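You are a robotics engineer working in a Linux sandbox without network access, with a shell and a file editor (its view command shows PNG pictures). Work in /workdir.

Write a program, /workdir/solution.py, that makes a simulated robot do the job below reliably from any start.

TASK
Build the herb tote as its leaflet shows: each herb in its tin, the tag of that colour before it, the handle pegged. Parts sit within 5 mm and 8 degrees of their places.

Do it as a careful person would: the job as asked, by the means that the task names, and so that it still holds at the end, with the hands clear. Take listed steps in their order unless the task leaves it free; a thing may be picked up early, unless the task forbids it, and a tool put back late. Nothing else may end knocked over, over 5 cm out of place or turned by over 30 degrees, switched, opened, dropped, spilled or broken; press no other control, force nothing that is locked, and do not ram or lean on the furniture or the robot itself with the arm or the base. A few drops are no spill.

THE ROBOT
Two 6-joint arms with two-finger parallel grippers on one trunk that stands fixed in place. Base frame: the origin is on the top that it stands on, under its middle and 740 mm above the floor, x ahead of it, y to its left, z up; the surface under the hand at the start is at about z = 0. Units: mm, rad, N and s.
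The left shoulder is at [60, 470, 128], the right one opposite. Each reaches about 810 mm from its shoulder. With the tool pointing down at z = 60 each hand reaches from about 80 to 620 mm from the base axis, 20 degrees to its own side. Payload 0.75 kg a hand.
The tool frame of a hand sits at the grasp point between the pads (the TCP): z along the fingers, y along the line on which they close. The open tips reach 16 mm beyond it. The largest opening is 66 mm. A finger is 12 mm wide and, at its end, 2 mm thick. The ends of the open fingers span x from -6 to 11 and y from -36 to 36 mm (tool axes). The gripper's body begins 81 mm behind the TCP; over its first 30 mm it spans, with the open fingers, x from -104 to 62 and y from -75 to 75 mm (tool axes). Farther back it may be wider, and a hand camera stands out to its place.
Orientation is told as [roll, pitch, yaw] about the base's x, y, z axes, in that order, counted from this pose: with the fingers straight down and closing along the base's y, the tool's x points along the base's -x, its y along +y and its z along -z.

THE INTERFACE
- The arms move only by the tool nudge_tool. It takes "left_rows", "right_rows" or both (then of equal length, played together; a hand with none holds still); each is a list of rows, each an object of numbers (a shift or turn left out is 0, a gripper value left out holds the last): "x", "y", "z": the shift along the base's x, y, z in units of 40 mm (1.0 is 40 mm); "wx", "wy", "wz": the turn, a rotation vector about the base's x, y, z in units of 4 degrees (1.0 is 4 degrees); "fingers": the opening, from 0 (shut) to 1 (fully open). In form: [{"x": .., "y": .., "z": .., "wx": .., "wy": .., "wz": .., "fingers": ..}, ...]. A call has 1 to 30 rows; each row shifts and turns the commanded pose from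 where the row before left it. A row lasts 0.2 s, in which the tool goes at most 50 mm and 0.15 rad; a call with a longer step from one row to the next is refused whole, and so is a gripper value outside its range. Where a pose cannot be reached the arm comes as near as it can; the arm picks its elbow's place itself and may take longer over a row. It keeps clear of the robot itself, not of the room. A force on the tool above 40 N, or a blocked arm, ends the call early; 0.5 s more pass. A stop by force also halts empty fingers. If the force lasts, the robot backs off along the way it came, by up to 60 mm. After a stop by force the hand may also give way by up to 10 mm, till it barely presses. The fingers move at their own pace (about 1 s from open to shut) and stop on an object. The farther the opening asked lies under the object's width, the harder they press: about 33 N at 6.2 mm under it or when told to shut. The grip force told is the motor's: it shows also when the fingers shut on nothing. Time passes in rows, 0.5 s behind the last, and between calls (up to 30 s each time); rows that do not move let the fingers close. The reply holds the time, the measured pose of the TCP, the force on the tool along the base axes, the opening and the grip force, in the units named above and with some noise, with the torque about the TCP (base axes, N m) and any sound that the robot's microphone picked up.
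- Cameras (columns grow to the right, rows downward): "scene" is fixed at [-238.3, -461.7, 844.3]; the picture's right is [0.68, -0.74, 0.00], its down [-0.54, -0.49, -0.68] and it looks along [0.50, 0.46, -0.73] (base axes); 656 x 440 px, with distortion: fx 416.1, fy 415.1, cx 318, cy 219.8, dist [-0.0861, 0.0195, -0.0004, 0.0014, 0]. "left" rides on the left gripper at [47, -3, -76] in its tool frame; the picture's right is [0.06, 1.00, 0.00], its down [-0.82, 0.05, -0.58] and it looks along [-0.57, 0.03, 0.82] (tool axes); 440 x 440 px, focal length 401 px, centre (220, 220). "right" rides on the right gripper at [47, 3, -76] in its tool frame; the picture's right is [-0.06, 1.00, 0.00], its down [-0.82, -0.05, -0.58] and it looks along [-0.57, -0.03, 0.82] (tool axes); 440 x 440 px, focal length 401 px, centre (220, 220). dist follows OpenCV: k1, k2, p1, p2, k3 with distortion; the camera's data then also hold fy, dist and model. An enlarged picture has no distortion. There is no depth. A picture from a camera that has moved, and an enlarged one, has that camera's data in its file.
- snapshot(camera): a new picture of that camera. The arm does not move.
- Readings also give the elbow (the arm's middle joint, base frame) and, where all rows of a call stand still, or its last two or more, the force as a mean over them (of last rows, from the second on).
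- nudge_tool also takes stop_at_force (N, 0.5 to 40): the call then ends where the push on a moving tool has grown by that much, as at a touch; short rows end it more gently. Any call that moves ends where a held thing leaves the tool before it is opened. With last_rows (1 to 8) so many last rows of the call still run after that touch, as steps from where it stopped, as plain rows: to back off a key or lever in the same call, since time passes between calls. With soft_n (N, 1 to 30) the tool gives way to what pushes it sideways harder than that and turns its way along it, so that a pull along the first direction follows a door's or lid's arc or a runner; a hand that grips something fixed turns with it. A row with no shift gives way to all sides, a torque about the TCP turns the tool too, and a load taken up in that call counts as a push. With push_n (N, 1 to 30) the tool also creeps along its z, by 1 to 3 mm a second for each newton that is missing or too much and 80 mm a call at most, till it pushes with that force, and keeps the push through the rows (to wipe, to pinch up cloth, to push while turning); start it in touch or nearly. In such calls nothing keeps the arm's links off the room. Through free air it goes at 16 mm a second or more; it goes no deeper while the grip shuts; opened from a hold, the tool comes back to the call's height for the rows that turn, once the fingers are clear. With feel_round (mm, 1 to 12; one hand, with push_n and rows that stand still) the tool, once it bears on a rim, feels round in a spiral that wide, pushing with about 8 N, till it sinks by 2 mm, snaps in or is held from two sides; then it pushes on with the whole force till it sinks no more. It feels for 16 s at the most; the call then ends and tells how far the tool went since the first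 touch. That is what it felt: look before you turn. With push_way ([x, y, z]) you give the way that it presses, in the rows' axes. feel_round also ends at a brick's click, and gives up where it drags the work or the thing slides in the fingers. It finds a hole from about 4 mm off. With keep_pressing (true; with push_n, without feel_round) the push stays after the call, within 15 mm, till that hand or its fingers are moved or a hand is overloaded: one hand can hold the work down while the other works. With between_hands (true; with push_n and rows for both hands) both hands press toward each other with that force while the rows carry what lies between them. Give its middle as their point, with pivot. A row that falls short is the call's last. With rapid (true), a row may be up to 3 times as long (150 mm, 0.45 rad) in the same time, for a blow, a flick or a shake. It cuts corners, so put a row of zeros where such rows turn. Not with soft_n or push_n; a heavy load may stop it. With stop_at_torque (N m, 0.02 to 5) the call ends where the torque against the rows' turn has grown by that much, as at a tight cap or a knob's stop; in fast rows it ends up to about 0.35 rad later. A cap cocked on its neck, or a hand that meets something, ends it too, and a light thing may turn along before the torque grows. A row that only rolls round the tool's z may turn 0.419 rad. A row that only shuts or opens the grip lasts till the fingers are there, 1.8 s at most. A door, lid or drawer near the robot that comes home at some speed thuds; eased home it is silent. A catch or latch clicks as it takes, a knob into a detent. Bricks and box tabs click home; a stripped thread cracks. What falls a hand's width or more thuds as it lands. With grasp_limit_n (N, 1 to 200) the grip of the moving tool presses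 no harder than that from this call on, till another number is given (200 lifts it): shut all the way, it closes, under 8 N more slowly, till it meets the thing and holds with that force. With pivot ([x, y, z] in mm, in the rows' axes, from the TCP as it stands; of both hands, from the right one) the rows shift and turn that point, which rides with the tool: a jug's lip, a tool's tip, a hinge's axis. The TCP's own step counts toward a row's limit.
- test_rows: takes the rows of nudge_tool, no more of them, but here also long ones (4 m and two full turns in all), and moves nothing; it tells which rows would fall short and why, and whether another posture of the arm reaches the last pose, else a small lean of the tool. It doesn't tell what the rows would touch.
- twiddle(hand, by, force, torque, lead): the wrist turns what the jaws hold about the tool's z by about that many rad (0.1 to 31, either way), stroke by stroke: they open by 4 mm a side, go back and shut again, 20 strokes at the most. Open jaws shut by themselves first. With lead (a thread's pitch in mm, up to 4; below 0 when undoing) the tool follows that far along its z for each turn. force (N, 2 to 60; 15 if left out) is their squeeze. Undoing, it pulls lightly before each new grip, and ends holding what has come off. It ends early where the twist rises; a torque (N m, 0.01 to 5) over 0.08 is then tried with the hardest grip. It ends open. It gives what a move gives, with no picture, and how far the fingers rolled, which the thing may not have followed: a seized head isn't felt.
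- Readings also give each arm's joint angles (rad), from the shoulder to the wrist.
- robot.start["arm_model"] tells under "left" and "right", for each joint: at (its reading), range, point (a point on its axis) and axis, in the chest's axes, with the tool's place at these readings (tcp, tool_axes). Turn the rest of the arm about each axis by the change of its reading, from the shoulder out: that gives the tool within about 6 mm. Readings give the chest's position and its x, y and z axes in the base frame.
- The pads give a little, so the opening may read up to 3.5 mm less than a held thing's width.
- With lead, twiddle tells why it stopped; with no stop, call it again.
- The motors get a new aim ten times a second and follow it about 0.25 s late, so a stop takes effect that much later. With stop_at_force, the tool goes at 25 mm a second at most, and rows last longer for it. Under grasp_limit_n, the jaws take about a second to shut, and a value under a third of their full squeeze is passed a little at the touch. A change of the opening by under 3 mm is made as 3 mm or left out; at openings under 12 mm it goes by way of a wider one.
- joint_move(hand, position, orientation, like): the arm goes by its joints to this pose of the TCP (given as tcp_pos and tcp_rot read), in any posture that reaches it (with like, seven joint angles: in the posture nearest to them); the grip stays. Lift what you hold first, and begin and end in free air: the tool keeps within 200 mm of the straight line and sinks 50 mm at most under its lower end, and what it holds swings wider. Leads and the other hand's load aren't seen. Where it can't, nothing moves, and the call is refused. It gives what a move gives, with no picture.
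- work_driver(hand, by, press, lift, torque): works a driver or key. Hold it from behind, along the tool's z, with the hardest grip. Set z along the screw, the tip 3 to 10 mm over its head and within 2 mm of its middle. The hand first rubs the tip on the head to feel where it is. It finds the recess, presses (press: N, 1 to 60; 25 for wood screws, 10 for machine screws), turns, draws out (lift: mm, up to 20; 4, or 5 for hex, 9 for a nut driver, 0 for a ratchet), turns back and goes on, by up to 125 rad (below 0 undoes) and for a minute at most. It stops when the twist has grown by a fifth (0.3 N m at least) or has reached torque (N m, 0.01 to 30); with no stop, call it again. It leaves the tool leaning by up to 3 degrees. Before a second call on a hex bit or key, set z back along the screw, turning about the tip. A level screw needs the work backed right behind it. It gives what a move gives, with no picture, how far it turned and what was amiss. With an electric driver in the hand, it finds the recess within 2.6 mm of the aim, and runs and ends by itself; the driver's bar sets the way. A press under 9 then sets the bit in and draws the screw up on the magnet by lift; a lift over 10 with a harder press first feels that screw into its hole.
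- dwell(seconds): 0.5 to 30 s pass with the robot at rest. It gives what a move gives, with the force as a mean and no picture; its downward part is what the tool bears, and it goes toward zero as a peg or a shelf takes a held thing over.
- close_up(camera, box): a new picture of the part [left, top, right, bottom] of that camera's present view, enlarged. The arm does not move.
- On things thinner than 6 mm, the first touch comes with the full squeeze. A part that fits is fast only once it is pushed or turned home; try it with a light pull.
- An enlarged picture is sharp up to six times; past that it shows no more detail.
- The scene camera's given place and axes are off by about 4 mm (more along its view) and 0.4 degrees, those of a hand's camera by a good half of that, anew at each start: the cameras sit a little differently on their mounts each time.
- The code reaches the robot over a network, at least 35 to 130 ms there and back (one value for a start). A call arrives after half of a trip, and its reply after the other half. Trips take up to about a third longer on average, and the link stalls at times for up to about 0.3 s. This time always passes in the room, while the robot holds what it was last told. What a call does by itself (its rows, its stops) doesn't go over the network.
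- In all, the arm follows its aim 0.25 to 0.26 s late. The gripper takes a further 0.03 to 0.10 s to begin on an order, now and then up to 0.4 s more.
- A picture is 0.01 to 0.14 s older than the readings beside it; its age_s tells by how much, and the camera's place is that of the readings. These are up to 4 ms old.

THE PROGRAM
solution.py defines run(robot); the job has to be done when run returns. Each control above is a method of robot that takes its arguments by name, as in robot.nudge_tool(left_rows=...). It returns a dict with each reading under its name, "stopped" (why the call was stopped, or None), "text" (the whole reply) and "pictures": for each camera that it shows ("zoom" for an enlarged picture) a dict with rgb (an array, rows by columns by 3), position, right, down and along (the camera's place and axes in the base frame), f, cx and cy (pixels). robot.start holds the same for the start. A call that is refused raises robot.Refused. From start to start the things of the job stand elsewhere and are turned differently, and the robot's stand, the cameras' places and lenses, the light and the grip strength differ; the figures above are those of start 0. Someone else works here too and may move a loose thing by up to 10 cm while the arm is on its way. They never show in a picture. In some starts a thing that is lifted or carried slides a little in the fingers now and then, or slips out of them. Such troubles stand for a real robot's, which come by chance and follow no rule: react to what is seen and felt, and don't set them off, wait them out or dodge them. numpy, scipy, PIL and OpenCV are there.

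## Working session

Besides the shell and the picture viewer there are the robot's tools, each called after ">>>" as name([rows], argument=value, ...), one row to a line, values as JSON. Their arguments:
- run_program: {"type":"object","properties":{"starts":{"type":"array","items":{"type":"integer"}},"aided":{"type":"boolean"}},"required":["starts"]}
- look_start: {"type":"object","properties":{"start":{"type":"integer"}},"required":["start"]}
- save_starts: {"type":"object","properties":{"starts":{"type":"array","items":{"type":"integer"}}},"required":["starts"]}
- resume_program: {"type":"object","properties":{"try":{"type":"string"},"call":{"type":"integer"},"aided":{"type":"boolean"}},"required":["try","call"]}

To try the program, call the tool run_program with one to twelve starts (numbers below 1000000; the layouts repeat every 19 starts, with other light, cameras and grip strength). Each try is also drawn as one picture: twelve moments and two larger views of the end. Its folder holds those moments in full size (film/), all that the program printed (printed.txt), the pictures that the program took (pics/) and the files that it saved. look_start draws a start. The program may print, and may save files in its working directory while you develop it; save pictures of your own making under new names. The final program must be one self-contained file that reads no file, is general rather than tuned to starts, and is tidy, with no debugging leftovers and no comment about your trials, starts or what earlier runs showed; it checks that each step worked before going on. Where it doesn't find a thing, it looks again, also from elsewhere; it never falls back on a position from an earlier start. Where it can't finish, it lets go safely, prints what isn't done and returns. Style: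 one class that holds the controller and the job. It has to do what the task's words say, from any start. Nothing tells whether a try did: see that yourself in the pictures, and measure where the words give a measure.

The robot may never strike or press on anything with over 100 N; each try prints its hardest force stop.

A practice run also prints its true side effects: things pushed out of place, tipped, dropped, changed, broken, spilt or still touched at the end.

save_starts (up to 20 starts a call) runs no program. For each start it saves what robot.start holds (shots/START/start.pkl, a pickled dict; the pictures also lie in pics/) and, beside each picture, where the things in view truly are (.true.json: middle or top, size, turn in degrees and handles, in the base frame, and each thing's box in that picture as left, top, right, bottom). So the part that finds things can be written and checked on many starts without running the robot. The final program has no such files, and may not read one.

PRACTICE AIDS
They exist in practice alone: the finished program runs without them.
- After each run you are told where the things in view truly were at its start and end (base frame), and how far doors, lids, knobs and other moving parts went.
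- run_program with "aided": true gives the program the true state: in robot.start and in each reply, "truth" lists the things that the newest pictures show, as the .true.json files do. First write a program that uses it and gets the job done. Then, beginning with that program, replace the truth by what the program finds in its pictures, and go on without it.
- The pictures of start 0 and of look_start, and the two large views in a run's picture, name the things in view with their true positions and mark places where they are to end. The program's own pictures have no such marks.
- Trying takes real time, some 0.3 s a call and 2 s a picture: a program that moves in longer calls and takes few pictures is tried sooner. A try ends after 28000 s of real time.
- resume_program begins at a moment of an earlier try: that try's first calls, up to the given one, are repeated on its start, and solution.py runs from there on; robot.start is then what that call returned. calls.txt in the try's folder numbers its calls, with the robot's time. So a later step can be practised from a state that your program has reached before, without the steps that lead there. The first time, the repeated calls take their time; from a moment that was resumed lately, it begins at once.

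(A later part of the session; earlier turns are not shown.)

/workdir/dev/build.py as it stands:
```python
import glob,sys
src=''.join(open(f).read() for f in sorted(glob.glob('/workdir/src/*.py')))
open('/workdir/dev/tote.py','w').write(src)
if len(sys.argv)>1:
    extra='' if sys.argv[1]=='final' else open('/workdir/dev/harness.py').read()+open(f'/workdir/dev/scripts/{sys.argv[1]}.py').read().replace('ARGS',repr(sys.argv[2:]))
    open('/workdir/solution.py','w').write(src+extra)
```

```bash
cd /workdir; cat src/60_handle.py
```

```text
    # ---------------------------------------------------------------- taking and passing

    def approach(self, hand, tool):
        """Travels to a tool pose, with the other hand out of the way."""
        self.rest(OTHER[hand])
        require(any(self.travel(hand, self.solve(hand, tool)) for _ in range(2)), "no free way was found")

    def advance(self, hand, goal, way):
        """Goes one way to a tool pose, in steps so short that a touch stays light. Tells how far it fell short."""
        short, before = (goal - self.tool(hand))[:3, 3] @ way, np.inf
        while 1 < short < before - 2:
            self.glide(hand, pose(-max(short - 8, 0) * way) @ goal, 6, learn=0)
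            short, before = (goal - self.tool(hand))[:3, 3] @ way, short
        return short

    def grasp(self, name, hand, grasp):
        """Shuts a hand on a part, steering by its own camera. Draws back if that fails."""
        def tool_at(back):
            return self.where(name) @ grasp.tool @ pose(-back * Z)

        opening, tips = min(grasp.span + getattr(grasp, "play", PLAYS[0]), FULL_OPENING), 12 * Z[None]
        start = tool_at(STANDOFF + grasp.depth)
        self.set_fingers(hand, min(opening, self.width[hand]))
        self.approach(hand, start)
        self.set_fingers(hand, opening)
        try:
            for back in np.linspace(STANDOFF + grasp.depth, 20, 3 if grasp.depth else 2):
                self.glide(hand, tool_at(back))
                self.settle(hand, tool_at(back), tips, 1.5, 3)
                body, views = self.tracked(name), [self.look(hand)]
                self.fit([body], views)
                require(body.support > 0.35 if body.seen > 20 else self.colour_fits(name, views), "it has moved")
                if body.support > 0.45 and body.seen > 12:
                    self.note(name, body.pose)
            self.settle(hand, tool_at(20), tips, 0.8, 4, tool_at(0)[:3, 2])
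            require(self.advance(hand, tool_at(0), tool_at(0)[:3, 2]) < 4, "the fingers met something")
            self.settle(hand, tool_at(0), tips, 1.0, 3)
            self.set_fingers(hand, 0, GRIP.get(kind_of(name).split()[-1], 200))
            require(abs(self.width[hand] + 1 - grasp.width) < min(5, 0.5 * grasp.width + 0.5), "the fingers missed it")
        except RuntimeError:
            self.set_fingers(hand, opening)
            self.glide(hand, start)
            raise
        return Record(name=name, grip=inverse(self.tool(hand)) @ self.where(name), grasp=grasp, width=self.width[hand])

    def let_go(self, hand):
        """Opens a hand, as wide as there is room, and draws it back."""
        hold = self.held[hand]
        self.relax(hand)
        self.parts[hold.name].pose = self.where(hold.name)
        openings = hold.grasp.span + RELEASE + np.array([10, 5, 0])
        room = hand_gaps(self.obstacles(hand), np.array([self.tool(hand)] * 3), openings)
        del self.held[hand]
        self.set_fingers(hand, openings[np.argmax(np.minimum(room, 5))])
        self.glide(hand, self.tool(hand) @ pose(-(RETREAT + hold.grasp.depth) * Z))

    def check_hold(self, hand):
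        hold = self.held[hand]
        if self.width[hand] < max(hold.width - 6, 0.4 * hold.width):
            self.parts[hold.name].pose = pose((20 - self.middle(hold.name)[2]) * Z) @ self.where(hold.name)
            del self.held[hand]
            self.set_fingers(hand, hold.grasp.width)
            require(False, "it slipped out of the fingers")

    def pick(self, name, hand, grasp):
        self.held[hand] = self.grasp(name, hand, grasp)
        self.glide(hand, pose(LIFT * Z) @ self.tool(hand))
        self.check_hold(hand)

    def hand_over(self, name, taker, grasp, frame):
        giver = OTHER[taker]
        self.approach(giver, frame @ inverse(self.held[giver].grip))
        self.check_hold(giver)
        require(self.measure([name], self.observe([name], self.middle(name)[None], 0.4)), "it was lost from sight")
        self.held[taker] = self.grasp(name, taker, grasp)
        self.let_go(giver)
        self.check_hold(taker)

    def carry(self, name, chain):
        """Picks a part up, unless it is held, and passes it on as planned. Gives the hand that has it in the end."""
        require(chain, "no way to hold it was found")
        hand, grasp = chain.steps[0]
        if hand not in self.held:
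            self.pick(name, hand, grasp)
        for number, (hand, grasp) in enumerate(chain.steps[1:]):
            self.hand_over(name, hand, grasp, chain.meetings[number])
        return hand

    # ---------------------------------------------------------------- placing

    def best_placing(self, name, hand, goal):
        """The numbers of the way and the seat that suit a part as it sits in the fingers."""
        cost, (way, seat) = self.placings(hand, name, self.present_grasp(hand), goal)
        require(np.isfinite(cost[0]), "it sat badly in the fingers")
        return way[0], seat[0]

    def set_down(self, name, hand, goal):
        """Stands a held part on the table, as level as it can be measured to be."""
        for look in (True, False):
            way, seat = self.best_placing(name, hand, goal)
            tools = goal.ways[way].moves @ goal.seats[seat] @ inverse(self.held[hand].grip)
            self.approach(hand, tools[0])
            self.check_hold(hand)
            if look:
                self.measure([name], self.observe([name], self.middle(name)[None], 0.6))
        self.glide(hand, pose(8 * Z) @ tools[-1])
        self.advance(hand, tools[-1], -Z)
        self.let_go(hand)

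    def set_aside(self, name):
        goal = self.parking(name, self.middle(name))
        self.set_down(name, self.carry(name, self.plan(name, goal)), goal)

    def fetch(self, name):
        """Gets a part into a hand that can put it in its place, by way of the table if that is easier. Gives the hand."""
        chain = self.plan(name, self.goal(name))
        if not self.holder_of(name) and (chain is None or chain.cost > 2 * STOPOVER):
            goal = self.stopover(name)
            detour = self.plan(name, goal)
            if detour and (chain is None or detour.cost < chain.cost):
                self.set_down(name, self.carry(name, detour), goal)
                self.locate(name)
                chain = self.plan(name, self.goal(name))
        return self.carry(name, chain)

    def put(self, name, hand):
        """Carries a part to its place in the tote, fits it in and lets go. Backs out if it will not go in."""
        place, hold = PLACES[name], self.held[hand]
        for _ in range(3):
            way, turn = self.best_placing(name, hand, self.goal(name))
            way, hold.grip = place.ways[way], hold.grip @ inverse(place.turns[turn])
            self.approach(hand, self.seat(name) @ way.moves[0] @ inverse(hold.grip))
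            if self.line_up(name, hand, way.stages[0].spots, 1.0) < 8:
                break
        insert = self.thread if name == "handle" else self.insert
        for number, stage in enumerate(way.stages):
            try:
                require(any(insert(name, hand, stage, spread) for spread in (0.4, 0.6, 0.8, 1, 1.3, 1)),
                        "it would not go in")
            except RuntimeError:
                for move in way.moves[4 * number + 1::-1]:
                    self.glide(hand, self.seat(name) @ move @ inverse(hold.grip), 10, learn=0)
                raise
        if name == "handle":
            self.shuffle(hand)
        self.let_go(hand)
        if name != "handle":
            self.parts[name].pose = self.seat(name)

    def line_up(self, name, hand, spots, error, loose=0 * Z):
        """Measures a held part against its base, to so small an error. Tells how much they were off."""
        def offset():
            return inverse(self.seat(name)) @ self.where(name)

        self.check_hold(hand)
        before, names = offset(), [name, *PLACES[name].base]
        views = self.observe(names, apply(self.where(name), spots), error, loose)
        seen = self.measure(names + ["floor"], views)
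        require(name in seen, "it was lost from sight")
        require(seen.intersection(names[1:]), "its place was lost from sight")
        return np.linalg.norm(step_between(before, offset()) * np.repeat([1, 60], 3))

    def insert(self, name, hand, stage, spread):
        """One try at lowering a part into its place: measures, pecks at each opening and pushes. Tells whether it went in."""
        place, hold = PLACES[name], self.held[hand]
        up, size = self.seat(name)[:3, 2], np.abs(stage.spots).max() + 30

        def tool_at(distance, aside=0 * Z, turn=0.0):
            return pose(aside) @ self.seat(name) @ pose(distance * Z, about(Z, turn)) @ inverse(hold.grip)

        def shifts():
            """Where the part's spots are, from where they belong."""
            return apply(self.where(name), stage.spots) - apply(self.seat(name), stage.spots)

        def sideways():
            return np.cross(np.cross(up, shifts().mean(0)), up)

        def heights():
            """How far the part's spots have yet to go, as the cameras see it."""
            self.check_hold(hand)
            views = self.glance(self.surroundings(name, apply(self.where(name), stage.spots)))
            self.measure([name, *place.base, "floor"], views)
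            return shifts() @ up

        for _ in range(3):
            self.glide(hand, tool_at(stage.hover))
            self.settle(hand, tool_at(stage.hover), apply(hold.grip, stage.spots), 2, 4, up)
            if self.line_up(name, hand, stage.spots, 0.15 + 0.25 * place.play, up) < 6:
                break
        aside = 0 * Z
        for mouth in stage.mouths:
            for peck in range(5):
                stray = spread * min(peck, 2) / 2 * self.random.normal(size=4)
                self.peck(hand, tool_at(mouth, aside + np.cross(up, stray[:3]), stray[3] / size),
                          apply(hold.grip, stage.spots), up, 0.5 * place.play)
                if (shifts() @ up).mean() < mouth - 3.2 and self.advance(hand, tool_at(mouth - 5, sideways()), -up) < 2.5:
                    ahead = heights()
                    if ahead.max() < mouth - 2 and np.ptp(ahead) < 6:
                        aside = sideways() / 2
                        break
                    if len(ahead) > 2:
                        caught = np.linalg.lstsq(stage.spots, ahead - ahead.mean())[0]
                        aside = aside - 0.9 * self.seat(name)[:3, :3] @ unit(caught)
            else:
                return False
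        for _ in range(3):
            short, ahead = self.advance(hand, tool_at(stage.end - 1, aside), -up), heights()
            if ahead.max() < stage.end + 2.5 or short > 4:
                break
        return ahead.max() < stage.end + 4

    def peck(self, hand, tool, spots, back, within):
        """Takes spots of a held part from just before to a little beyond where they are at a tool pose.

        Joints stick and slip, so where one of them alone moves the spots nearly that way, the others hold still.
        """
        q, spot = self.solve(hand, tool), apply(tool, spots.mean(0))
        jacobian = self.jacobian(hand, q, spot)
        rates = back @ jacobian[:3]
        shares = np.abs(rates) / np.linalg.norm(jacobian.T * np.repeat([1, 80], 3), axis=1)
        alone = np.eye(6)[shares.argmax()] / rates[shares.argmax()]
        step = alone if shares.max() > 0.9 else np.linalg.solve(jacobian, np.r_[back, 0 * Z])
        gate = self.tool(hand, q + 4.5 * step)
        self.glide(hand, gate, 8)
        self.settle(hand, gate, spots, within, 9, unit(jacobian[:3] @ step))
        ahead = (apply(self.tool(hand), spots.mean(0)) - spot) @ back
        self.follow(hand, [self.joints(hand) - (ahead + 6.5) * step], 4, learn=0)

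    # ---------------------------------------------------------------- the handle between its boards

    def lean(self, board):
        """How far an end board's hole is, along the tote, from where it would be upright."""
        return apply(inverse(self.seat("handle")) @ self.where(board), HOLE_Z * Z)[0] - PLACES[board].at[0]

    def thread(self, name, hand, stage, spread):
        """One try at getting an end of the handle through a board. Tells whether it went in.

        The board leans away from a touch, so the end creeps on in small circles till it can lean no farther.
        """
        hold, mouth = self.held[hand], stage.mouths[0]
        back = (self.seat(name) @ stage.start)[:3, :3] @ stage.back

        def go(distance, within, aside=0 * Z):
            tool = pose(aside) @ self.seat(name) @ stage.start @ pose(distance * stage.back) @ inverse(hold.grip)
            self.glide(hand, tool, 7, learn=0)
            self.settle(hand, tool, apply(hold.grip, stage.spots), within, 3, back)
            return tool

        def depth():
            """How far the end has passed the board's face, as that leans now."""
            ahead = (apply(self.where(name), stage.spots[0]) - apply(self.seat(name) @ stage.start, stage.spots[0])) @ back
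            return mouth + self.lean(stage.board) * (self.seat(name)[:3, 0] @ back) - ahead

        for _ in range(4):
            go(stage.hover, 1.0)
            if self.line_up(name, hand, stage.spots, 0.4) < 3:
                break
        for step, distance in enumerate(np.arange(stage.hover + depth() + 2.5, mouth - 10, -2.5)):
            go(distance, 0.6, min(0.5 * step, 1.5) * spread * about(back, 2.4 * step) @ unit(np.cross(back, Z)))
        for distance in (mouth - 12, *np.linspace(mouth - 22, stage.end, int((mouth - stage.end) / 25) + 1)):
            self.advance(hand, go(distance, 1.2), -back)
            self.line_up(name, hand, stage.spots[:1], 1.0)
            if depth() < (mouth - distance) / 2 - 3.5:
                return False
        return True

    def unevenness(self):
        """How far each end of the handle is from standing out of its board as it should."""
        shift = apply(inverse(self.seat("handle")), self.middle("handle"))[0]
        return shift - np.array([self.lean(board) for board in BOARDS])

    def is_threaded(self):
        ends = apply(inverse(self.seat("handle")) @ self.where("handle"), PEG_HOLES)
        return (np.abs(ends) < (195, 5, 6)).all()

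    def shuffle(self, hand):
        """Works the threaded handle to and fro in ever shorter strokes, which leaves the boards upright and it centred."""
        def tool_at(shift):
            return self.seat("handle") @ pose((shift, 0, 1.25)) @ inverse(self.held[hand].grip)

        for _ in range(3):
            self.measure(["handle", *BOARDS, "floor"], self.observe(["handle", *BOARDS], self.key_spots("handle"), 0.5))
            if np.abs(self.unevenness()).max() < 1.3 and max(abs(self.lean(board)) for board in BOARDS) < 2.5:
                break
            for shift in STROKES:
                self.glide(hand, tool_at(shift), 8, learn=0)
            self.settle(hand, tool_at(0), apply(self.held[hand].grip, PEG_HOLES), 1.0, 3)

    def even_out(self):
        """Takes hold of the threaded handle to centre it."""
        self.align("handle")
        strokes = Record(moves=pose(np.outer((-10, 10, 0), self.where("handle")[:3, 0])), cost=0)
        chain = self.plan("handle", Record(seats=self.where("handle")[None], costs=np.zeros(1), ways=[strokes]))
        require(chain, "no way to hold it was found")
        hand, grasp = chain.steps[0]
        self.held[hand] = self.grasp("handle", hand, grasp)
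        self.shuffle(hand)
        self.let_go(hand)
        for peg in set(PEGS).intersection(self.built):
            self.parts[peg].pose = self.seat(peg)
```

```bash
cd /workdir; cat src/55_track.py src/50_plan.py
```

```text
    # ---------------------------------------------------------------- keeping track of the parts

    def glance(self, points):
        """Pictures of some points by all the cameras that face them as they stand."""
        return [view for view in (self.look_at(camera, points) for camera in self.mount) if view]

    def visit(self, hand, q, points):
        """The picture, if any, that an empty hand gets of some points from a posture."""
        if not self.travel(hand, q):
            return []
        self.set_fingers(hand, FULL_OPENING)
        return [view for view in [self.look_at(hand, points)] if view]

    def free_hands(self, spot):
        return sorted((hand for hand in HANDS if hand not in self.held), key=lambda hand: -SIDE[hand] * spot[1])

    def surroundings(self, name, spots):
        corners = apply(self.where(name), self.parts[name].shape.corners)
        corners = corners[np.linalg.norm(corners - spots[:, None], axis=-1).min(0) < 240]
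        return np.vstack([corners] + [spot + box(*[(-40, 40)] * 3) for spot in spots])

    def insight(self, view, names, worlds, spots):
        """How firmly a view fixes a part, or the first against the others, at each spot: inverse covariances."""
        firm = []
        for name, world in zip(names, worlds):
            points, _, across = self.edges_seen(self.parts[name].shape, self.where(name), view, world)
            weight = 1 / (1 + ((points - spots[:, None]) ** 2).sum(-1) / 45 ** 2)
            firm.append(np.einsum("sn,na,nb->sab", weight, across, across) + 1e-3 * np.eye(3))
        doubt = np.linalg.inv(firm[0]) + (np.linalg.inv(sum(firm[1:])) if firm[1:] else 0)
        return np.linalg.inv(doubt + 0.3 ** 2 * np.eye(3))

    def observe(self, names, spots, error, loose=0 * Z):
        """Pictures from as many places as it takes to measure a part, or one against others, with so small an error."""
        region, squash = self.surroundings(names[0], spots), np.eye(3) - 0.7 * np.outer(loose, loose)
        centre, near = (region.min(0) + region.max(0)) / 2, np.clip(1.15 * np.linalg.norm(np.ptp(region, axis=0)), 180, 400)

        def doubt(known):
            return np.sqrt(np.linalg.eigvalsh(squash @ np.linalg.inv(known) @ squash)[:, -1].mean())

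        def gain(view):
            return self.insight(view, names, [self.blockers(view, [name]) for name in names], spots)

        views = self.glance(region)
        known = sum(map(gain, views), np.tile(np.eye(3) / 9, (len(spots), 1, 1)))
        for hand in self.free_hands(centre):
            if doubt(known) < error:
                break
            postures, lens = self.vantages(hand, centre, near, near + 170)[:36], self.view_of(hand, self.lens[hand])
            worlds = [self.obstacles(hand, [name]) for name in names]
            gains = [self.insight(Record(**{**vars(lens), "pose": eye}), names, worlds, spots)
                     for eye in self.tool(hand, postures) @ self.mount[hand]]
            for _ in range(min(3, len(gains))):
                costs = [doubt(known + more) for more in gains] + 3e-5 * np.abs(postures - self.joints(hand)) @ SWING
                best = np.argmin(costs)
                if doubt(known) < error or doubt(known + gains[best]) > 0.95 * doubt(known):
                    break
                gains[best] = 0
                for view in self.visit(hand, postures[best], region):
                    views.append(view)
                    known = known + gain(view)
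            if len(self.held) < 1 and doubt(known) > 2 * error:
                self.rest(hand)
            else:
                break
        return views

    def tracked(self, name, leeway=1.0):
        """A part as a body to be fitted, with the doubt that goes with how it is held or rests."""
        hand, model = self.holder_of(name), self.parts[name].shape
        size = model.size.max()
        if hand:
            tool, lever = self.tool(hand), np.linalg.norm((self.load(hand) - 11 * Z)[:, ::2], axis=1).max()
            tilt = min(0.07, 3 / size + 0.005)
            body = self.body(name, self.where(name), np.array([2, 1.2, 2]), [tilt, min(0.15, 6 / lever), tilt])
            body.pivot, body.doubt = apply(tool, 11 * Z), np.kron(np.eye(2), tool[:3, :3]) @ body.doubt
        elif name in BOARDS and name in self.built:
            body = self.body(name, self.where(name), 1.2, 0.008)
            body.pivot, hinge = body.pose[:3, 3], body.pose[:3, 1]
            body.doubt[3:, 3:] += 0.028 * np.outer(hinge, hinge)
        else:
            tilt = 2.5 / size if name != "floor" else 0.003
            body = self.body(name, self.where(name), 1.5, np.array([tilt, tilt, 2.5 / size]))
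        if name == "handle" or hand and name in SLATS:
            body.doubt[:3, :3] += 3 * np.outer(body.pose[:3, 0], body.pose[:3, 0])
        body.doubt *= leeway
        return body

    def note(self, name, frame, without=()):
        """Takes a measured pose for true. What is built moves with the floor."""
        hand = self.holder_of(name)
        if hand:
            self.held[hand].grip = inverse(self.tool(hand)) @ frame
        if name == "floor":
            for other in set(self.built) - set(without):
                self.parts[other].pose = frame @ inverse(self.where(name)) @ self.parts[other].pose
        self.parts[name].pose = frame

    def measure(self, names, views):
        """Updates the poses of parts from pictures. Gives the names of those that the pictures bear out.

        A part that fits poorly is sought farther off, and a long one also further along itself.
        """
        def merit(body):
            prior = self.tracked(body.name)
            step = step_between(pose(prior.pivot), body.pose @ inverse(prior.pose) @ pose(prior.pivot))
            return body.seen * (body.support - 0.3) - 12 * np.log1p(np.sum(np.linalg.solve(prior.doubt, step) ** 2) / 5)

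        def refitted(name, frame, leeway):
            body = self.tracked(name, leeway)
            body.pose = frame
            self.fit([body], result.views)
            return body

        bodies = [self.tracked(name) for name in dict.fromkeys(names)]
        result, changed = self.fit(bodies, views), False
        for k, body in enumerate(bodies if result else ()):
            for leeway in (2, 3.5):
                if bodies[k].support < 0.58 and body.seen > 12:
                    bodies[k] = max(bodies[k], refitted(body.name, self.where(body.name), leeway), key=merit)
            if body.name in SLATS + ("handle",) and body.seen > 12 and (k == 0 or body.name == "handle"):
                slid = [refitted(body.name, bodies[k].pose @ pose(shift * X), 0.8) for shift in (-12, -6, 6, 12)]
                bodies[k] = max(bodies[k], *slid, key=merit)
            changed |= np.abs(apply(bodies[k].pose, body.model.corners) - apply(body.pose, body.model.corners)).max() > 1
            bodies[k].doubt = body.doubt / 2
        if changed:
            self.fit(bodies, views)
        good = {body.name: body.pose for body in bodies
                if body.support > 0.42 and body.seen > max(12, len(body.model.edges) / 11)}
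        for name, frame in good.items():
            self.note(name, frame, good)
        return set(good)

    def colour_shares(self, name, views):
        """How much of a part shows its colour in pictures: where it should be, and a little aside in each direction."""
        model, shown = self.parts[name].shape, []
        points = apply(self.where(name), model.core) + 14 * unit(box(*[(0, -1, 1)] * 3))[:, None]
        for view in views:
            pixels = self.project(view, points).round().astype(int)
            seen = ((pixels >= 0) & (pixels < view.size)).all((0, 2))
            seen[seen] = ~hidden(self.blockers(view, [name]), view.pose[:3, 3], points[0, seen], -2)
            shown.append(self.shows(view, model.colours)[pixels[:, seen, 1], pixels[:, seen, 0]])
        shown = np.hstack(shown)
        return shown.mean(1) if shown.shape[1] > 15 else None

    def colour_fits(self, name, views):
        shares = self.colour_shares(name, views)
        return shares is None or shares[0] > max(0.4, 0.7 * shares.max())

    def look_round(self, centre, radius, count):
        """Pictures of a patch of the table, from sides as unlike as can be."""
        region, near = centre + box((-radius, radius), (-radius, radius), (-20, 20)), np.clip(2.6 * radius, 180, 400)
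        views, ways = [view for view in [self.look_at("scene", region)] if view], [-Z]
        for hand in self.free_hands(centre):
            if len(ways) <= count:
                self.rest(OTHER[hand])
                postures, world = self.vantages(hand, centre, near, near + 110), self.obstacles(hand)
                eyes = (self.tool(hand, postures) @ self.mount[hand])[:, :3, 3]
                clear = [not hidden(world, eye, centre[None] + 45 * unit(eye - centre))[0] for eye in eyes]
                sides = unit(eyes - centre)
                fitness = np.where(clear & (sides[:, 2] > 0.4), 0.5 * sides[:, 2], -9) if len(eyes) else np.zeros(0)
                while len(ways) <= count and (fitness > 0).any():
                    best = np.argmax(fitness + np.linalg.norm(sides[:, None] - ways, axis=-1).min(1))
                    fitness[best], fresh = -9, self.visit(hand, postures[best], region)
                    views, ways = views + fresh, ways + [sides[best]] * len(fresh)
        return views

    def find(self, name, views, centre=None, radius=0):
        """Searches pictures for a part, round a spot or all over the table. Tells whether it is there."""
        area = (TABLE_LOW, TABLE_HIGH) if centre is None else (centre[:2] - radius, centre[:2] + radius)
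        body = self.search(name, views, area)
        if body is None or body.support < 0.46 or body.merit < 0.04:
            return False
        self.parts.setdefault(name, Record(shape=body.model, pose=body.pose))
        turned = name == "floor" and body.pose[:3, 0] @ self.where(name)[:3, 0] < 0
        self.note(name, body.pose @ pose(rotation=TWO_WAYS[int(turned)]))
        return True

    def middle(self, name):
        return apply(self.where(name), self.parts[name].shape.middle)

    def key_spots(self, name):
        return apply(self.where(name), PEG_HOLES) if name == "handle" else self.middle(name)[None]

    def locate(self, name):
        """Makes sure where a loose part lies now, and searches ever wider if it is gone."""
        if name in self.parts:
            centre = self.middle(name)
            if name in TAGS and centre[2] < 60:
                if self.find(name, self.look_round(centre, 40, 4), centre, 20):
                    return
            elif self.measure([name], self.observe([name], self.key_spots(name), 0.45)):
                return
            if self.find(name, self.look_round(centre, 130 + SHAPES[kind_of(name)].size[0] / 4, 6), centre, 140):
                return self.locate(name) if name in TAGS else None
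        require(self.find(name, self.table_pictures(40)), "it was not found")

    # ---------------------------------------------------------------- planning

    def seat(self, name):
        """The pose in which a part belongs, as its base stands now."""
        place = PLACES[name]
        frames = [self.where(base) @ pose(place.feature) for base in place.base]
        if len(frames) == 2:
            along, middle = unit(frames[1][:3, 3] - frames[0][:3, 3]), (frames[0][:3, 3] + frames[1][:3, 3]) / 2
            across, foot = unit(np.cross(Z, along)), np.mean([self.where(base)[:3, 3] for base in place.base], 0)
            upright = middle - np.cross(across, Z) * (np.cross(across, Z) @ (middle - foot))
            frames = [pose(upright, np.c_[along, across, np.cross(along, across)])]
        return frames[0] @ pose(place.at)

    def goal(self, name):
        """The poses in which a part may end, and the ways there as moves of those poses."""
        place, seat = PLACES[name], self.seat(name)
        ways = [Record(moves=seat @ way.moves @ inverse(seat), cost=way.cost) for way in place.ways]
        return Record(seats=seat @ place.turns, costs=np.zeros(len(place.turns)), ways=ways)

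    def parking(self, name, near, count=14):
        """A goal on free patches of the table, where a part lies as it does now or, if held, as it is apt to."""
        model, world = self.parts[name].shape, self.obstacles("left", [name], other_arm=False)
        turn = spin(model.rests[-1 if name in BOARDS else 0][0]) if self.holder_of(name) else self.where(name)[:3, :3]
        dots = (model.dots[::len(model.dots) // 60 + 1] - model.middle) @ turn.T
        lift = -((model.corners - model.middle) @ turn[2]).min()
        frames = pose(self.random.uniform((*PARKING[0], lift), (*PARKING[1], lift), (2500, 3)), about(Z, np.arange(2500)))
        dots, world.planes[world.high[:, 2] <= 0, :, 3] = apply(frames, dots), 1e6
        room = gaps(world, dots, 0, 60.0) - 999 * ((dots[..., :2] < PARKING[0]) | (dots[..., :2] > PARKING[1])).any((1, 2))
        best = np.argsort(0.04 * np.linalg.norm(frames[:, :3, 3] - near, axis=1) - room)[:count]
        best = best[room[best] > 6]
        require(len(best), "there is no room to set it down")
        return Record(seats=frames[best] @ pose(rotation=turn) @ pose(-model.middle), costs=np.zeros(len(best)),
                      ways=[Record(moves=pose(np.outer((50, 20, drop), Z)), cost=2 * drop) for drop in (0, 4)])

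    def stopover(self, name):
        """A goal on the table, each seat at the cost for one hand alone to take a part from there to its place."""
        goal, grasps, costs = self.parking(name, self.seat(name)[:3, 3], 200), grasps_of(kind_of(name)), []
        seats = self.random.permutation(goal.seats)[:40]
        for hand in HANDS:
            ends = self.placings(hand, name, grasps, self.goal(name))[0] - grasps.cost
            rows = np.argsort(ends + 2 * self.random.random(len(ends)))[:100]
            costs.append([min(self.pickings(hand, name, chosen_rows(grasps, rows), seat)[0] + ends[rows]) for seat in seats])
        best = np.argsort(np.min(costs, 0))[:16]
        return Record(seats=seats[best], costs=STOPOVER + np.min(costs, 0)[best], ways=goal.ways)

    def strain(self, hand, q):
        """How awkward postures are: stretched, folded, straight at the wrist or near a limit."""
        leeway = self.leeway(hand, q)
        excess = np.stack([1.0 - q[..., 2], q[..., 2] - 2.3, 0.7 - q[..., 4], 0.6 - 2 * leeway]) / 0.3
        return np.where(leeway > 0.07, (np.maximum(excess, 0) ** 2).sum(0), np.inf)

    def effort(self, hand, world, stops, widths):
        """What it costs to pass through stops, each given as tool poses and the fingers' play about the part."""
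        postures = [self.solve(hand, tools) for tools, _ in stops]
        cost, least = np.max([self.strain(hand, q) for q in postures], 0), np.full(len(widths), 14.0)
        for q, (_, play) in zip(postures, stops):
            for width in np.unique(widths):
                rows = np.flatnonzero(np.isfinite(cost) & (widths == width) & (least > 1))
                if len(rows):
                    balls = hand_balls(min(width + play, FULL_OPENING))
                    least[rows] = np.minimum(least[rows], self.clearance(hand, q[rows], world, balls, 14))
        return np.where(least > 1, cost + 32 / np.maximum(least, 1) ** 2, np.inf)

    def workspace(self, hand, name):
        """What a hand has to keep clear of at close quarters with a part."""
        world = self.obstacles(hand, [name], other_arm=False)
        world.planes[np.isin(world.owners, [herb for herb in HERBS if herb in self.built]), :, 3] += LEAVES_GIVE
        return world

    def pickings(self, hand, name, grasps, frame):
        """For each grasp: the cost of picking the part up that way from a pose, and the play to open the fingers by."""
        world, tools = self.workspace(hand, name), frame @ grasps.tool
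        costs = []
        for play in PLAYS:
            stops = [(tools @ pose(-back * Z), play) for back in (0, 18, STANDOFF + grasps.depth[0])]
            costs.append(self.effort(hand, world, stops + [(pose(LIFT * Z) @ tools, 0)], grasps.span) + 128 / play ** 2)
        return np.min(costs, 0) + grasps.cost, np.array(PLAYS)[np.argmin(costs, 0)]

    def placings(self, hand, name, grasps, goal):
        """For each grasp: the cost of setting the part in its place, with the numbers of the best way and seat."""
        world, count = self.workspace(hand, name), len(grasps.tool)
        tools, widths = (goal.seats[:, None] @ grasps.tool).reshape(-1, 4, 4), np.tile(grasps.span, len(goal.seats))
        keys = (tools.reshape(-1, 16) @ np.cos(np.arange(16)) + widths).round(4)
        _, first, back = np.unique(keys, return_index=True, return_inverse=True)
        costs = []
        for way in goal.ways:
            stops = [(way.moves[-1] @ tools[first] @ pose(-away * Z), RELEASE)
                     for away in (0, 18, RETREAT + grasps.depth[0])]
            stops += [(move @ tools[first], 0) for move in way.moves[:-1]]
            costs.append(self.effort(hand, world, stops, widths[first])[back] + way.cost + np.repeat(goal.costs, count))
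        costs = np.reshape(costs, (-1, count))
        return costs.min(0) + grasps.cost, np.divmod(costs.argmin(0), len(goal.seats))

    def crowding(self, grasp, others):
        """What it costs a second hand to take each of some grasps while the first holds, and then leaves, the part."""
        poses = [(grasp.tool @ pose(-back * Z), grasp.span + RELEASE) for back in (0, 20, RETREAT)] + [(grasp.tool, grasp.width)]
        world, least = gather([entry for each in poses for entry in hand_solids(*each)]), np.full(len(others.tool), 14.0)
        dots = np.vstack([apply(tool, hand_balls(opening)[:2 * len(FINGER_DOTS), :3]) for tool, opening in poses])
        wide = others.span + PLAYS[0]
        for back, openings in [(0, others.width)] + [(back, wide) for back in (0, 12, 30, STANDOFF)]:
            tools, rows = others.tool @ pose(-back * Z), np.flatnonzero(least > 2.5)
            least[rows] = np.minimum(least[rows], hand_gaps(world, tools[rows], openings[rows], 14))
            for opening in np.unique(openings[least > 2.5]) if back == 0 else ():
                rows = np.flatnonzero((least > 2.5) & (openings == opening))
                fingers = gather(hand_solids(np.eye(4), opening)[-2 * len(FINGER):])
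                least[rows] = np.minimum(least[rows], gaps(fingers, apply(inverse(tools[rows]), dots), 0, 14))
        return np.where(least > 2.5, 70 / np.maximum(least, 1) ** 2, np.inf)

    def meeting(self, name, giver, given, taken):
        """The cost and the part's pose of the best handover between two grasps, high over the table."""
        taker, count, model = OTHER[giver], 1500, self.parts[name].shape
        turns = Rotation.random(count, random_state=2).as_matrix()
        if len(model.outline) and model.size[0] > 30:
            turns = spin(self.random.normal(size=(count, 3)) * (0.25, 0.25, 0)) @ about(Z, np.arange(count))
        middle = (given.tool[:3, 3] + taken.tool[:3, 3]) / 2
        frames = pose(self.random.uniform((200, -110, 270), (420, 110, 430), (count, 3)), turns) @ pose(-middle)
        stops = [(hand, frames @ grasp.tool @ pose(-back * Z)) for hand, grasp in ((giver, given), (taker, taken))
                 for back in (0, STANDOFF)]
        postures = [self.solve(hand, tools) for hand, tools in stops]
        cost = sum(self.strain(hand, q) for (hand, _), q in zip(stops, postures)) / 2
        cost += 6 * np.linalg.norm(((model.middle - middle) @ turns.transpose(0, 2, 1))[:, :2], axis=1) / 100
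        world = self.obstacles(giver, [name], other_arm=False)
        for k in np.argsort(cost)[:25]:
            if not np.isfinite(cost[k]):
                break
            load = apply(inverse(given.tool), model.dots)
            links = gather(self.arm_solids(giver, postures[0][k])[:7] + self.arm_solids(giver, postures[1][k])[:7])
            taking = np.array([postures[2][k], postures[3][k]])
            if min(self.clearance(giver, postures[0][k], world, hand_balls(given.width, load)).min(),
                   self.clearance(taker, taking, world, hand_balls(FULL_OPENING)).min(),
                   self.clearance(taker, taking, links, hand_balls(FULL_OPENING)).min()) > 20:
                return cost[k], frames[k]
        return np.inf, None

    def best_few(self, costs, count):
        """The cheapest rows, with chance deciding between much alike ones."""
        rows = np.argsort(costs + 0.7 * self.random.random(len(costs)))[:count]
        return rows[np.isfinite(costs[rows])]

    def plan(self, name, goal):
        """The cheapest chain of (hand, grasp) that takes a part from where it is to its goal, or None."""
        grasps, holder = grasps_of(kind_of(name)), self.holder_of(name)
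        ends = {hand: self.placings(hand, name, grasps, goal)[0] for hand in HANDS}
        chains = []
        for hand in [holder] if holder else HANDS:
            if holder:
                firsts, costs = self.present_grasp(hand), np.zeros(1)
                last = self.placings(hand, name, firsts, goal)[0]
            else:
                firsts, last = Record(**vars(grasps)), ends[hand] - grasps.cost
                costs, firsts.play = self.pickings(hand, name, grasps, self.where(name))
            k = np.argmin(costs + last)
            chains.append(Record(cost=costs[k] + last[k], steps=[(hand, chosen_rows(firsts, k))], done=True))
            chains += [Record(cost=costs[k], steps=[(hand, chosen_rows(firsts, k))], done=False)
                       for k in self.best_few(costs, 8)]
        best = min((chain for chain in chains if chain.done), key=lambda chain: chain.cost)
        chains = [chain for chain in chains if not chain.done]
        for _ in range(2):
            finished, onward = [], []
            for chain in sorted(chains, key=lambda chain: chain.cost)[:24]:
                taker = OTHER[chain.steps[-1][0]]
                if chain.cost + HANDOVER + min(ends[hand].min() for hand in HANDS) >= best.cost:
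                    break
                rows = np.r_[self.best_few(ends[taker], 90), self.best_few(0.15 * grasps.cost, 70)]
                crowding = chain.cost + HANDOVER + self.crowding(chain.steps[-1][1], chosen_rows(grasps, rows))
                for group, costs in ((finished, crowding + ends[taker][rows]), (onward, crowding + grasps.cost[rows])):
                    group += [Record(cost=costs[k], steps=chain.steps + [(taker, chosen_rows(grasps, rows[k]))])
                              for k in self.best_few(costs, 4)]
            for chain in sorted(finished, key=lambda chain: chain.cost)[:20]:
                chain.meetings = []
                for (giver, given), (_, taken) in zip(chain.steps, chain.steps[1:]):
                    cost, frame = self.meeting(name, giver, given, taken) if chain.cost < best.cost else (0, None)
                    chain.cost, chain.meetings = chain.cost + cost, chain.meetings + [frame]
                best = chain if chain.cost < best.cost else best
            chains = onward
        return best if np.isfinite(best.cost) else None

    def pair_up(self, names):
        """Lets two like parts trade their places in the tote if that makes them easier to put in."""
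        costs = []
        for _ in range(2):
            costs.append(sum(getattr(self.plan(name, self.goal(name)), "cost", 30) for name in names))
            self.parts.update(zip(names, [self.parts[name] for name in names[::-1]]))
        if costs[1] < costs[0]:
            self.parts.update(zip(names, [self.parts[name] for name in names[::-1]]))

    def holder_of(self, name):
        return next((hand for hand, hold in self.held.items() if hold.name == name), None)

    def present_grasp(self, hand):
        hold = self.held[hand]
        return Record(tool=inverse(hold.grip)[None], cost=np.zeros(1),
                      **{key: np.array([getattr(hold.grasp, key)]) for key in ("width", "span", "depth")})
```

```bash
cd /workdir; python3 dev/build.py h && python3 -c "import ast;ast.parse(open('solution.py').read())" && cat dev/harness.py
```

```text
# ==================================================================== development harness
import os, pickle, time, traceback
np.set_printoptions(precision=1, suppress=True, linewidth=250)
START = int(os.getcwd().split('start')[-1].split('_')[0]) if 'start' in os.getcwd() else -1


def fmt(v):
    if isinstance(v, (float, np.floating)): return f'{v:.2f}'
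    if isinstance(v, np.ndarray): return str(v[:3, 3]) if v.shape == (4, 4) else str(v) if v.size <= 6 else f'<{v.shape}>'
    if isinstance(v, Record): return ''
    if isinstance(v, (list, tuple)): return ','.join(v) if v and all(isinstance(x, str) for x in v) else f'#{len(v)}'
    return str(v)


class Dev(ToteBuilder):
    calls, depth, shots, truth, pictures, patience = 0, 0, 0, None, True, 8

    def say(s, *a):
        with open('log.txt', 'a') as f: print(f'{s.calls:4d} {time.process_time():4.0f} ' + ' ' * s.depth, *a, file=f)

    def call(s, name, **k):
        r = super().call(name, **k); s.calls += 1; s.reply = r
        if r.get('truth'): s.truth = r['truth']
        for h in HANDS if 'left_joint angles' in r else ():
            d = np.delete(r[h + '_joint angles'], 2) - s.read[h]
            if getattr(s, 'signs', None) is None: s.signs = {}
            if np.abs(np.abs(np.delete(r[h + '_joint angles'], 2))[[0, 3, 5]] - np.abs(s.read[h])[[0, 3, 5]]).max() > 0.05: s.say('JOINTS', h, r[h + '_joint angles'], s.read[h].round(3).tolist())
        odd = [l for l in r['text'].split('\n') if l.strip() and not l.startswith(('left_', 'right_', 'chest', 'time', 'stops so far')) and 'joints allow' not in l]
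        if name != 'close_up' and (r.get('stopped') or odd): s.say('!!', name, r.get('stopped'), ' | '.join(odd)[:300])
        return r

    def keep(s, label):
        pickle.dump({k: v for k, v in vars(s).items() if k not in ('robot', 'reply')}, open(f'ck_{label.replace(" ", "_")}.pkl', 'wb')); s.say('CHECKPOINT', label, s.calls)

    @classmethod
    def load_from(cls, robot, path):
        s = object.__new__(cls); vars(s).update(pickle.load(open(path, 'rb'))); s.robot = robot; s.depth = s.trouble_count = 0
        for n, p in s.parts.items(): p.shape = SHAPES[kind_of(n)]
        return s

    def fit(s, bodies, views, worlds=None):
        before = [b.pose for b in bodies]
        r = super().fit(bodies, views, worlds)
        if worlds is None and hasattr(s, 'stocked') and not hasattr(views[0], 'refit'):
            for v in r.views if r else (): v.refit = True
            s.shots += 1
            s.say(f'fit#{s.shots}', ''.join(v.camera[0] for v in views), ' '.join(
                f'[{b.name} s{b.support:.2f} n{b.seen} d{step_between(p @ pose(b.model.middle), b.pose @ pose(b.model.middle)) * np.repeat([1, 57.3], 3)}]' for b, p in zip(bodies, before)))
            if r and s.pictures:
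                ims = []
                for k, v in enumerate(r.views):
                    sc = 440 / v.rgb.shape[0]; im = cv2.resize(v.rgb[..., ::-1], None, fx=sc, fy=sc); m = r.marks.view == k
                    pts = np.zeros((0, 3)); 
                    for p, a in zip((s.project(v, r.marks.points[m]) + .5) * sc, r.agreement[m]): cv2.circle(im, (int(p[0]), int(p[1])), 1, (0, 255, 0) if a > .3 else (0, 0, 255), -1)
                    ims.append(im)
                os.makedirs('dbg', exist_ok=True); cv2.imwrite(f'dbg/{s.shots:03d}.jpg', np.hstack(ims), [1, 85])
        return r

    dump = ()

    def measure(s, names, views):
        if names[0] in s.dump:
            os.makedirs('dumps', exist_ok=True)
            state = {k: v for k, v in vars(s).items() if k not in ('robot', 'reply', 'lens', 'parts')}
            state['parts'] = {n: Record(pose=p.pose) for n, p in s.parts.items()}
            slim = [Record(**{k: (cv2.imencode('.png', v)[1] if k == 'rgb' else v) for k, v in vars(w).items() if k in ('camera', 'rgb', 'focal', 'size', 'centre', 'given', 'told', 'width', 'tool', 'pose')}) for w in views]
            pickle.dump((state, names, slim), open(f'dumps/{s.shots + 1:03d}.pkl', 'wb'))
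        return super().measure(names, views)

    def set_fingers(s, hand, opening, squeeze=200):
        c = s.calls; super().set_fingers(hand, opening, squeeze)
        if s.calls > c and opening < 66: s.say('fingers', hand, round(float(opening), 1), '->', s.width[hand], s.reply[hand + '_finger_force'])

    def advance(s, hand, goal, way):
        r = super().advance(hand, goal, way)
        s.say(f'advance short {r:.1f} err', step_between(goal, s.tool(hand)) * np.repeat([1, 57.3], 3), 'F', np.array(s.reply.get(hand + '_contact_force', 0)), 'w', s.width[hand]); return r

    def peck(s, hand, tool, spots, back, within):
        super().peck(hand, tool, spots, back, within)
        s.say('peck', *(apply(s.tool(hand), spots) - apply(tool, spots)), 'F', np.array(s.reply[hand + '_contact_force']))

    def attempt(s, action, name):
        ok = super().attempt(action, name)
        if not ok:
            s.say('TROUBLE', name, s.troubles[name]); s.trouble_count = getattr(s, 'trouble_count', 0) + 1
            if s.trouble_count < 7: print(s.calls, name, s.troubles[name])
            if s.trouble_count >= s.patience: raise SystemError('patience')
        elif action == s.install: s.keep(name)
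        return ok

    def colour_shares(s, name, views):
        r = super().colour_shares(name, views); s.say('shares', name, r if r is None else f'{r[0]:.2f} {r.max():.2f} {r.mean():.2f}'); return r

    def plan(s, name, goal):
        c = super().plan(name, goal)
        s.say('plan', name, c and (round(float(c.cost), 1), [f"{h} w{g.width:.0f} at{apply(g.tool, np.array([2.5, 0, 11])).round()} z{g.tool[:3, 2]}" for h, g in c.steps])); return c

    def travel(s, hand, q):
        ok = super().travel(hand, q)
        if not ok: s.say('travel failed', hand, np.round(q, 2).tolist(), 'clear', s.clearance(hand, np.array([s.joints(hand), q]), s.obstacles(hand), hand_balls(s.width[hand], s.load(hand))))
        return ok


def traced(name, short=False):
    def method(s, *a, **k):
        if not short: s.say('>', name, *map(fmt, a))
        s.depth += 1
        try: r = getattr(super(Dev, s), name)(*a, **k)
        finally: s.depth -= 1
        if short: s.say(name, *map(fmt, a[:1]), '=', fmt(r) if not isinstance(r, tuple) else ' '.join(map(fmt, r)))
        elif r is not None and not isinstance(r, Record): s.say('<', name, fmt(r))
        return r
    setattr(Dev, name, method)


for name_ in ('locate', 'pick', 'hand_over', 'put', 'insert', 'thread', 'let_go', 'is_home', 'set_down', 'even_out', 'shuffle', 'pair_up', 'stopover'): traced(name_)
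for name_ in ('settle', 'misfit', 'find', 'line_up'): traced(name_, True)


def begin(robot, args):
    if args and args[0].endswith('.pkl'): return Dev.load_from(robot, '/workdir/runs/' + args[0])
    s = Dev(robot); s.take_stock(); s.stocked = True; s.keep('stock'); return s


def attempt(s, f, *a):
    try: f(*a); return True
    except RuntimeError as e: s.say('TROUBLE', e); print(*a, e)
    except Exception: s.say(traceback.format_exc()); print(traceback.format_exc()[-500:])
```

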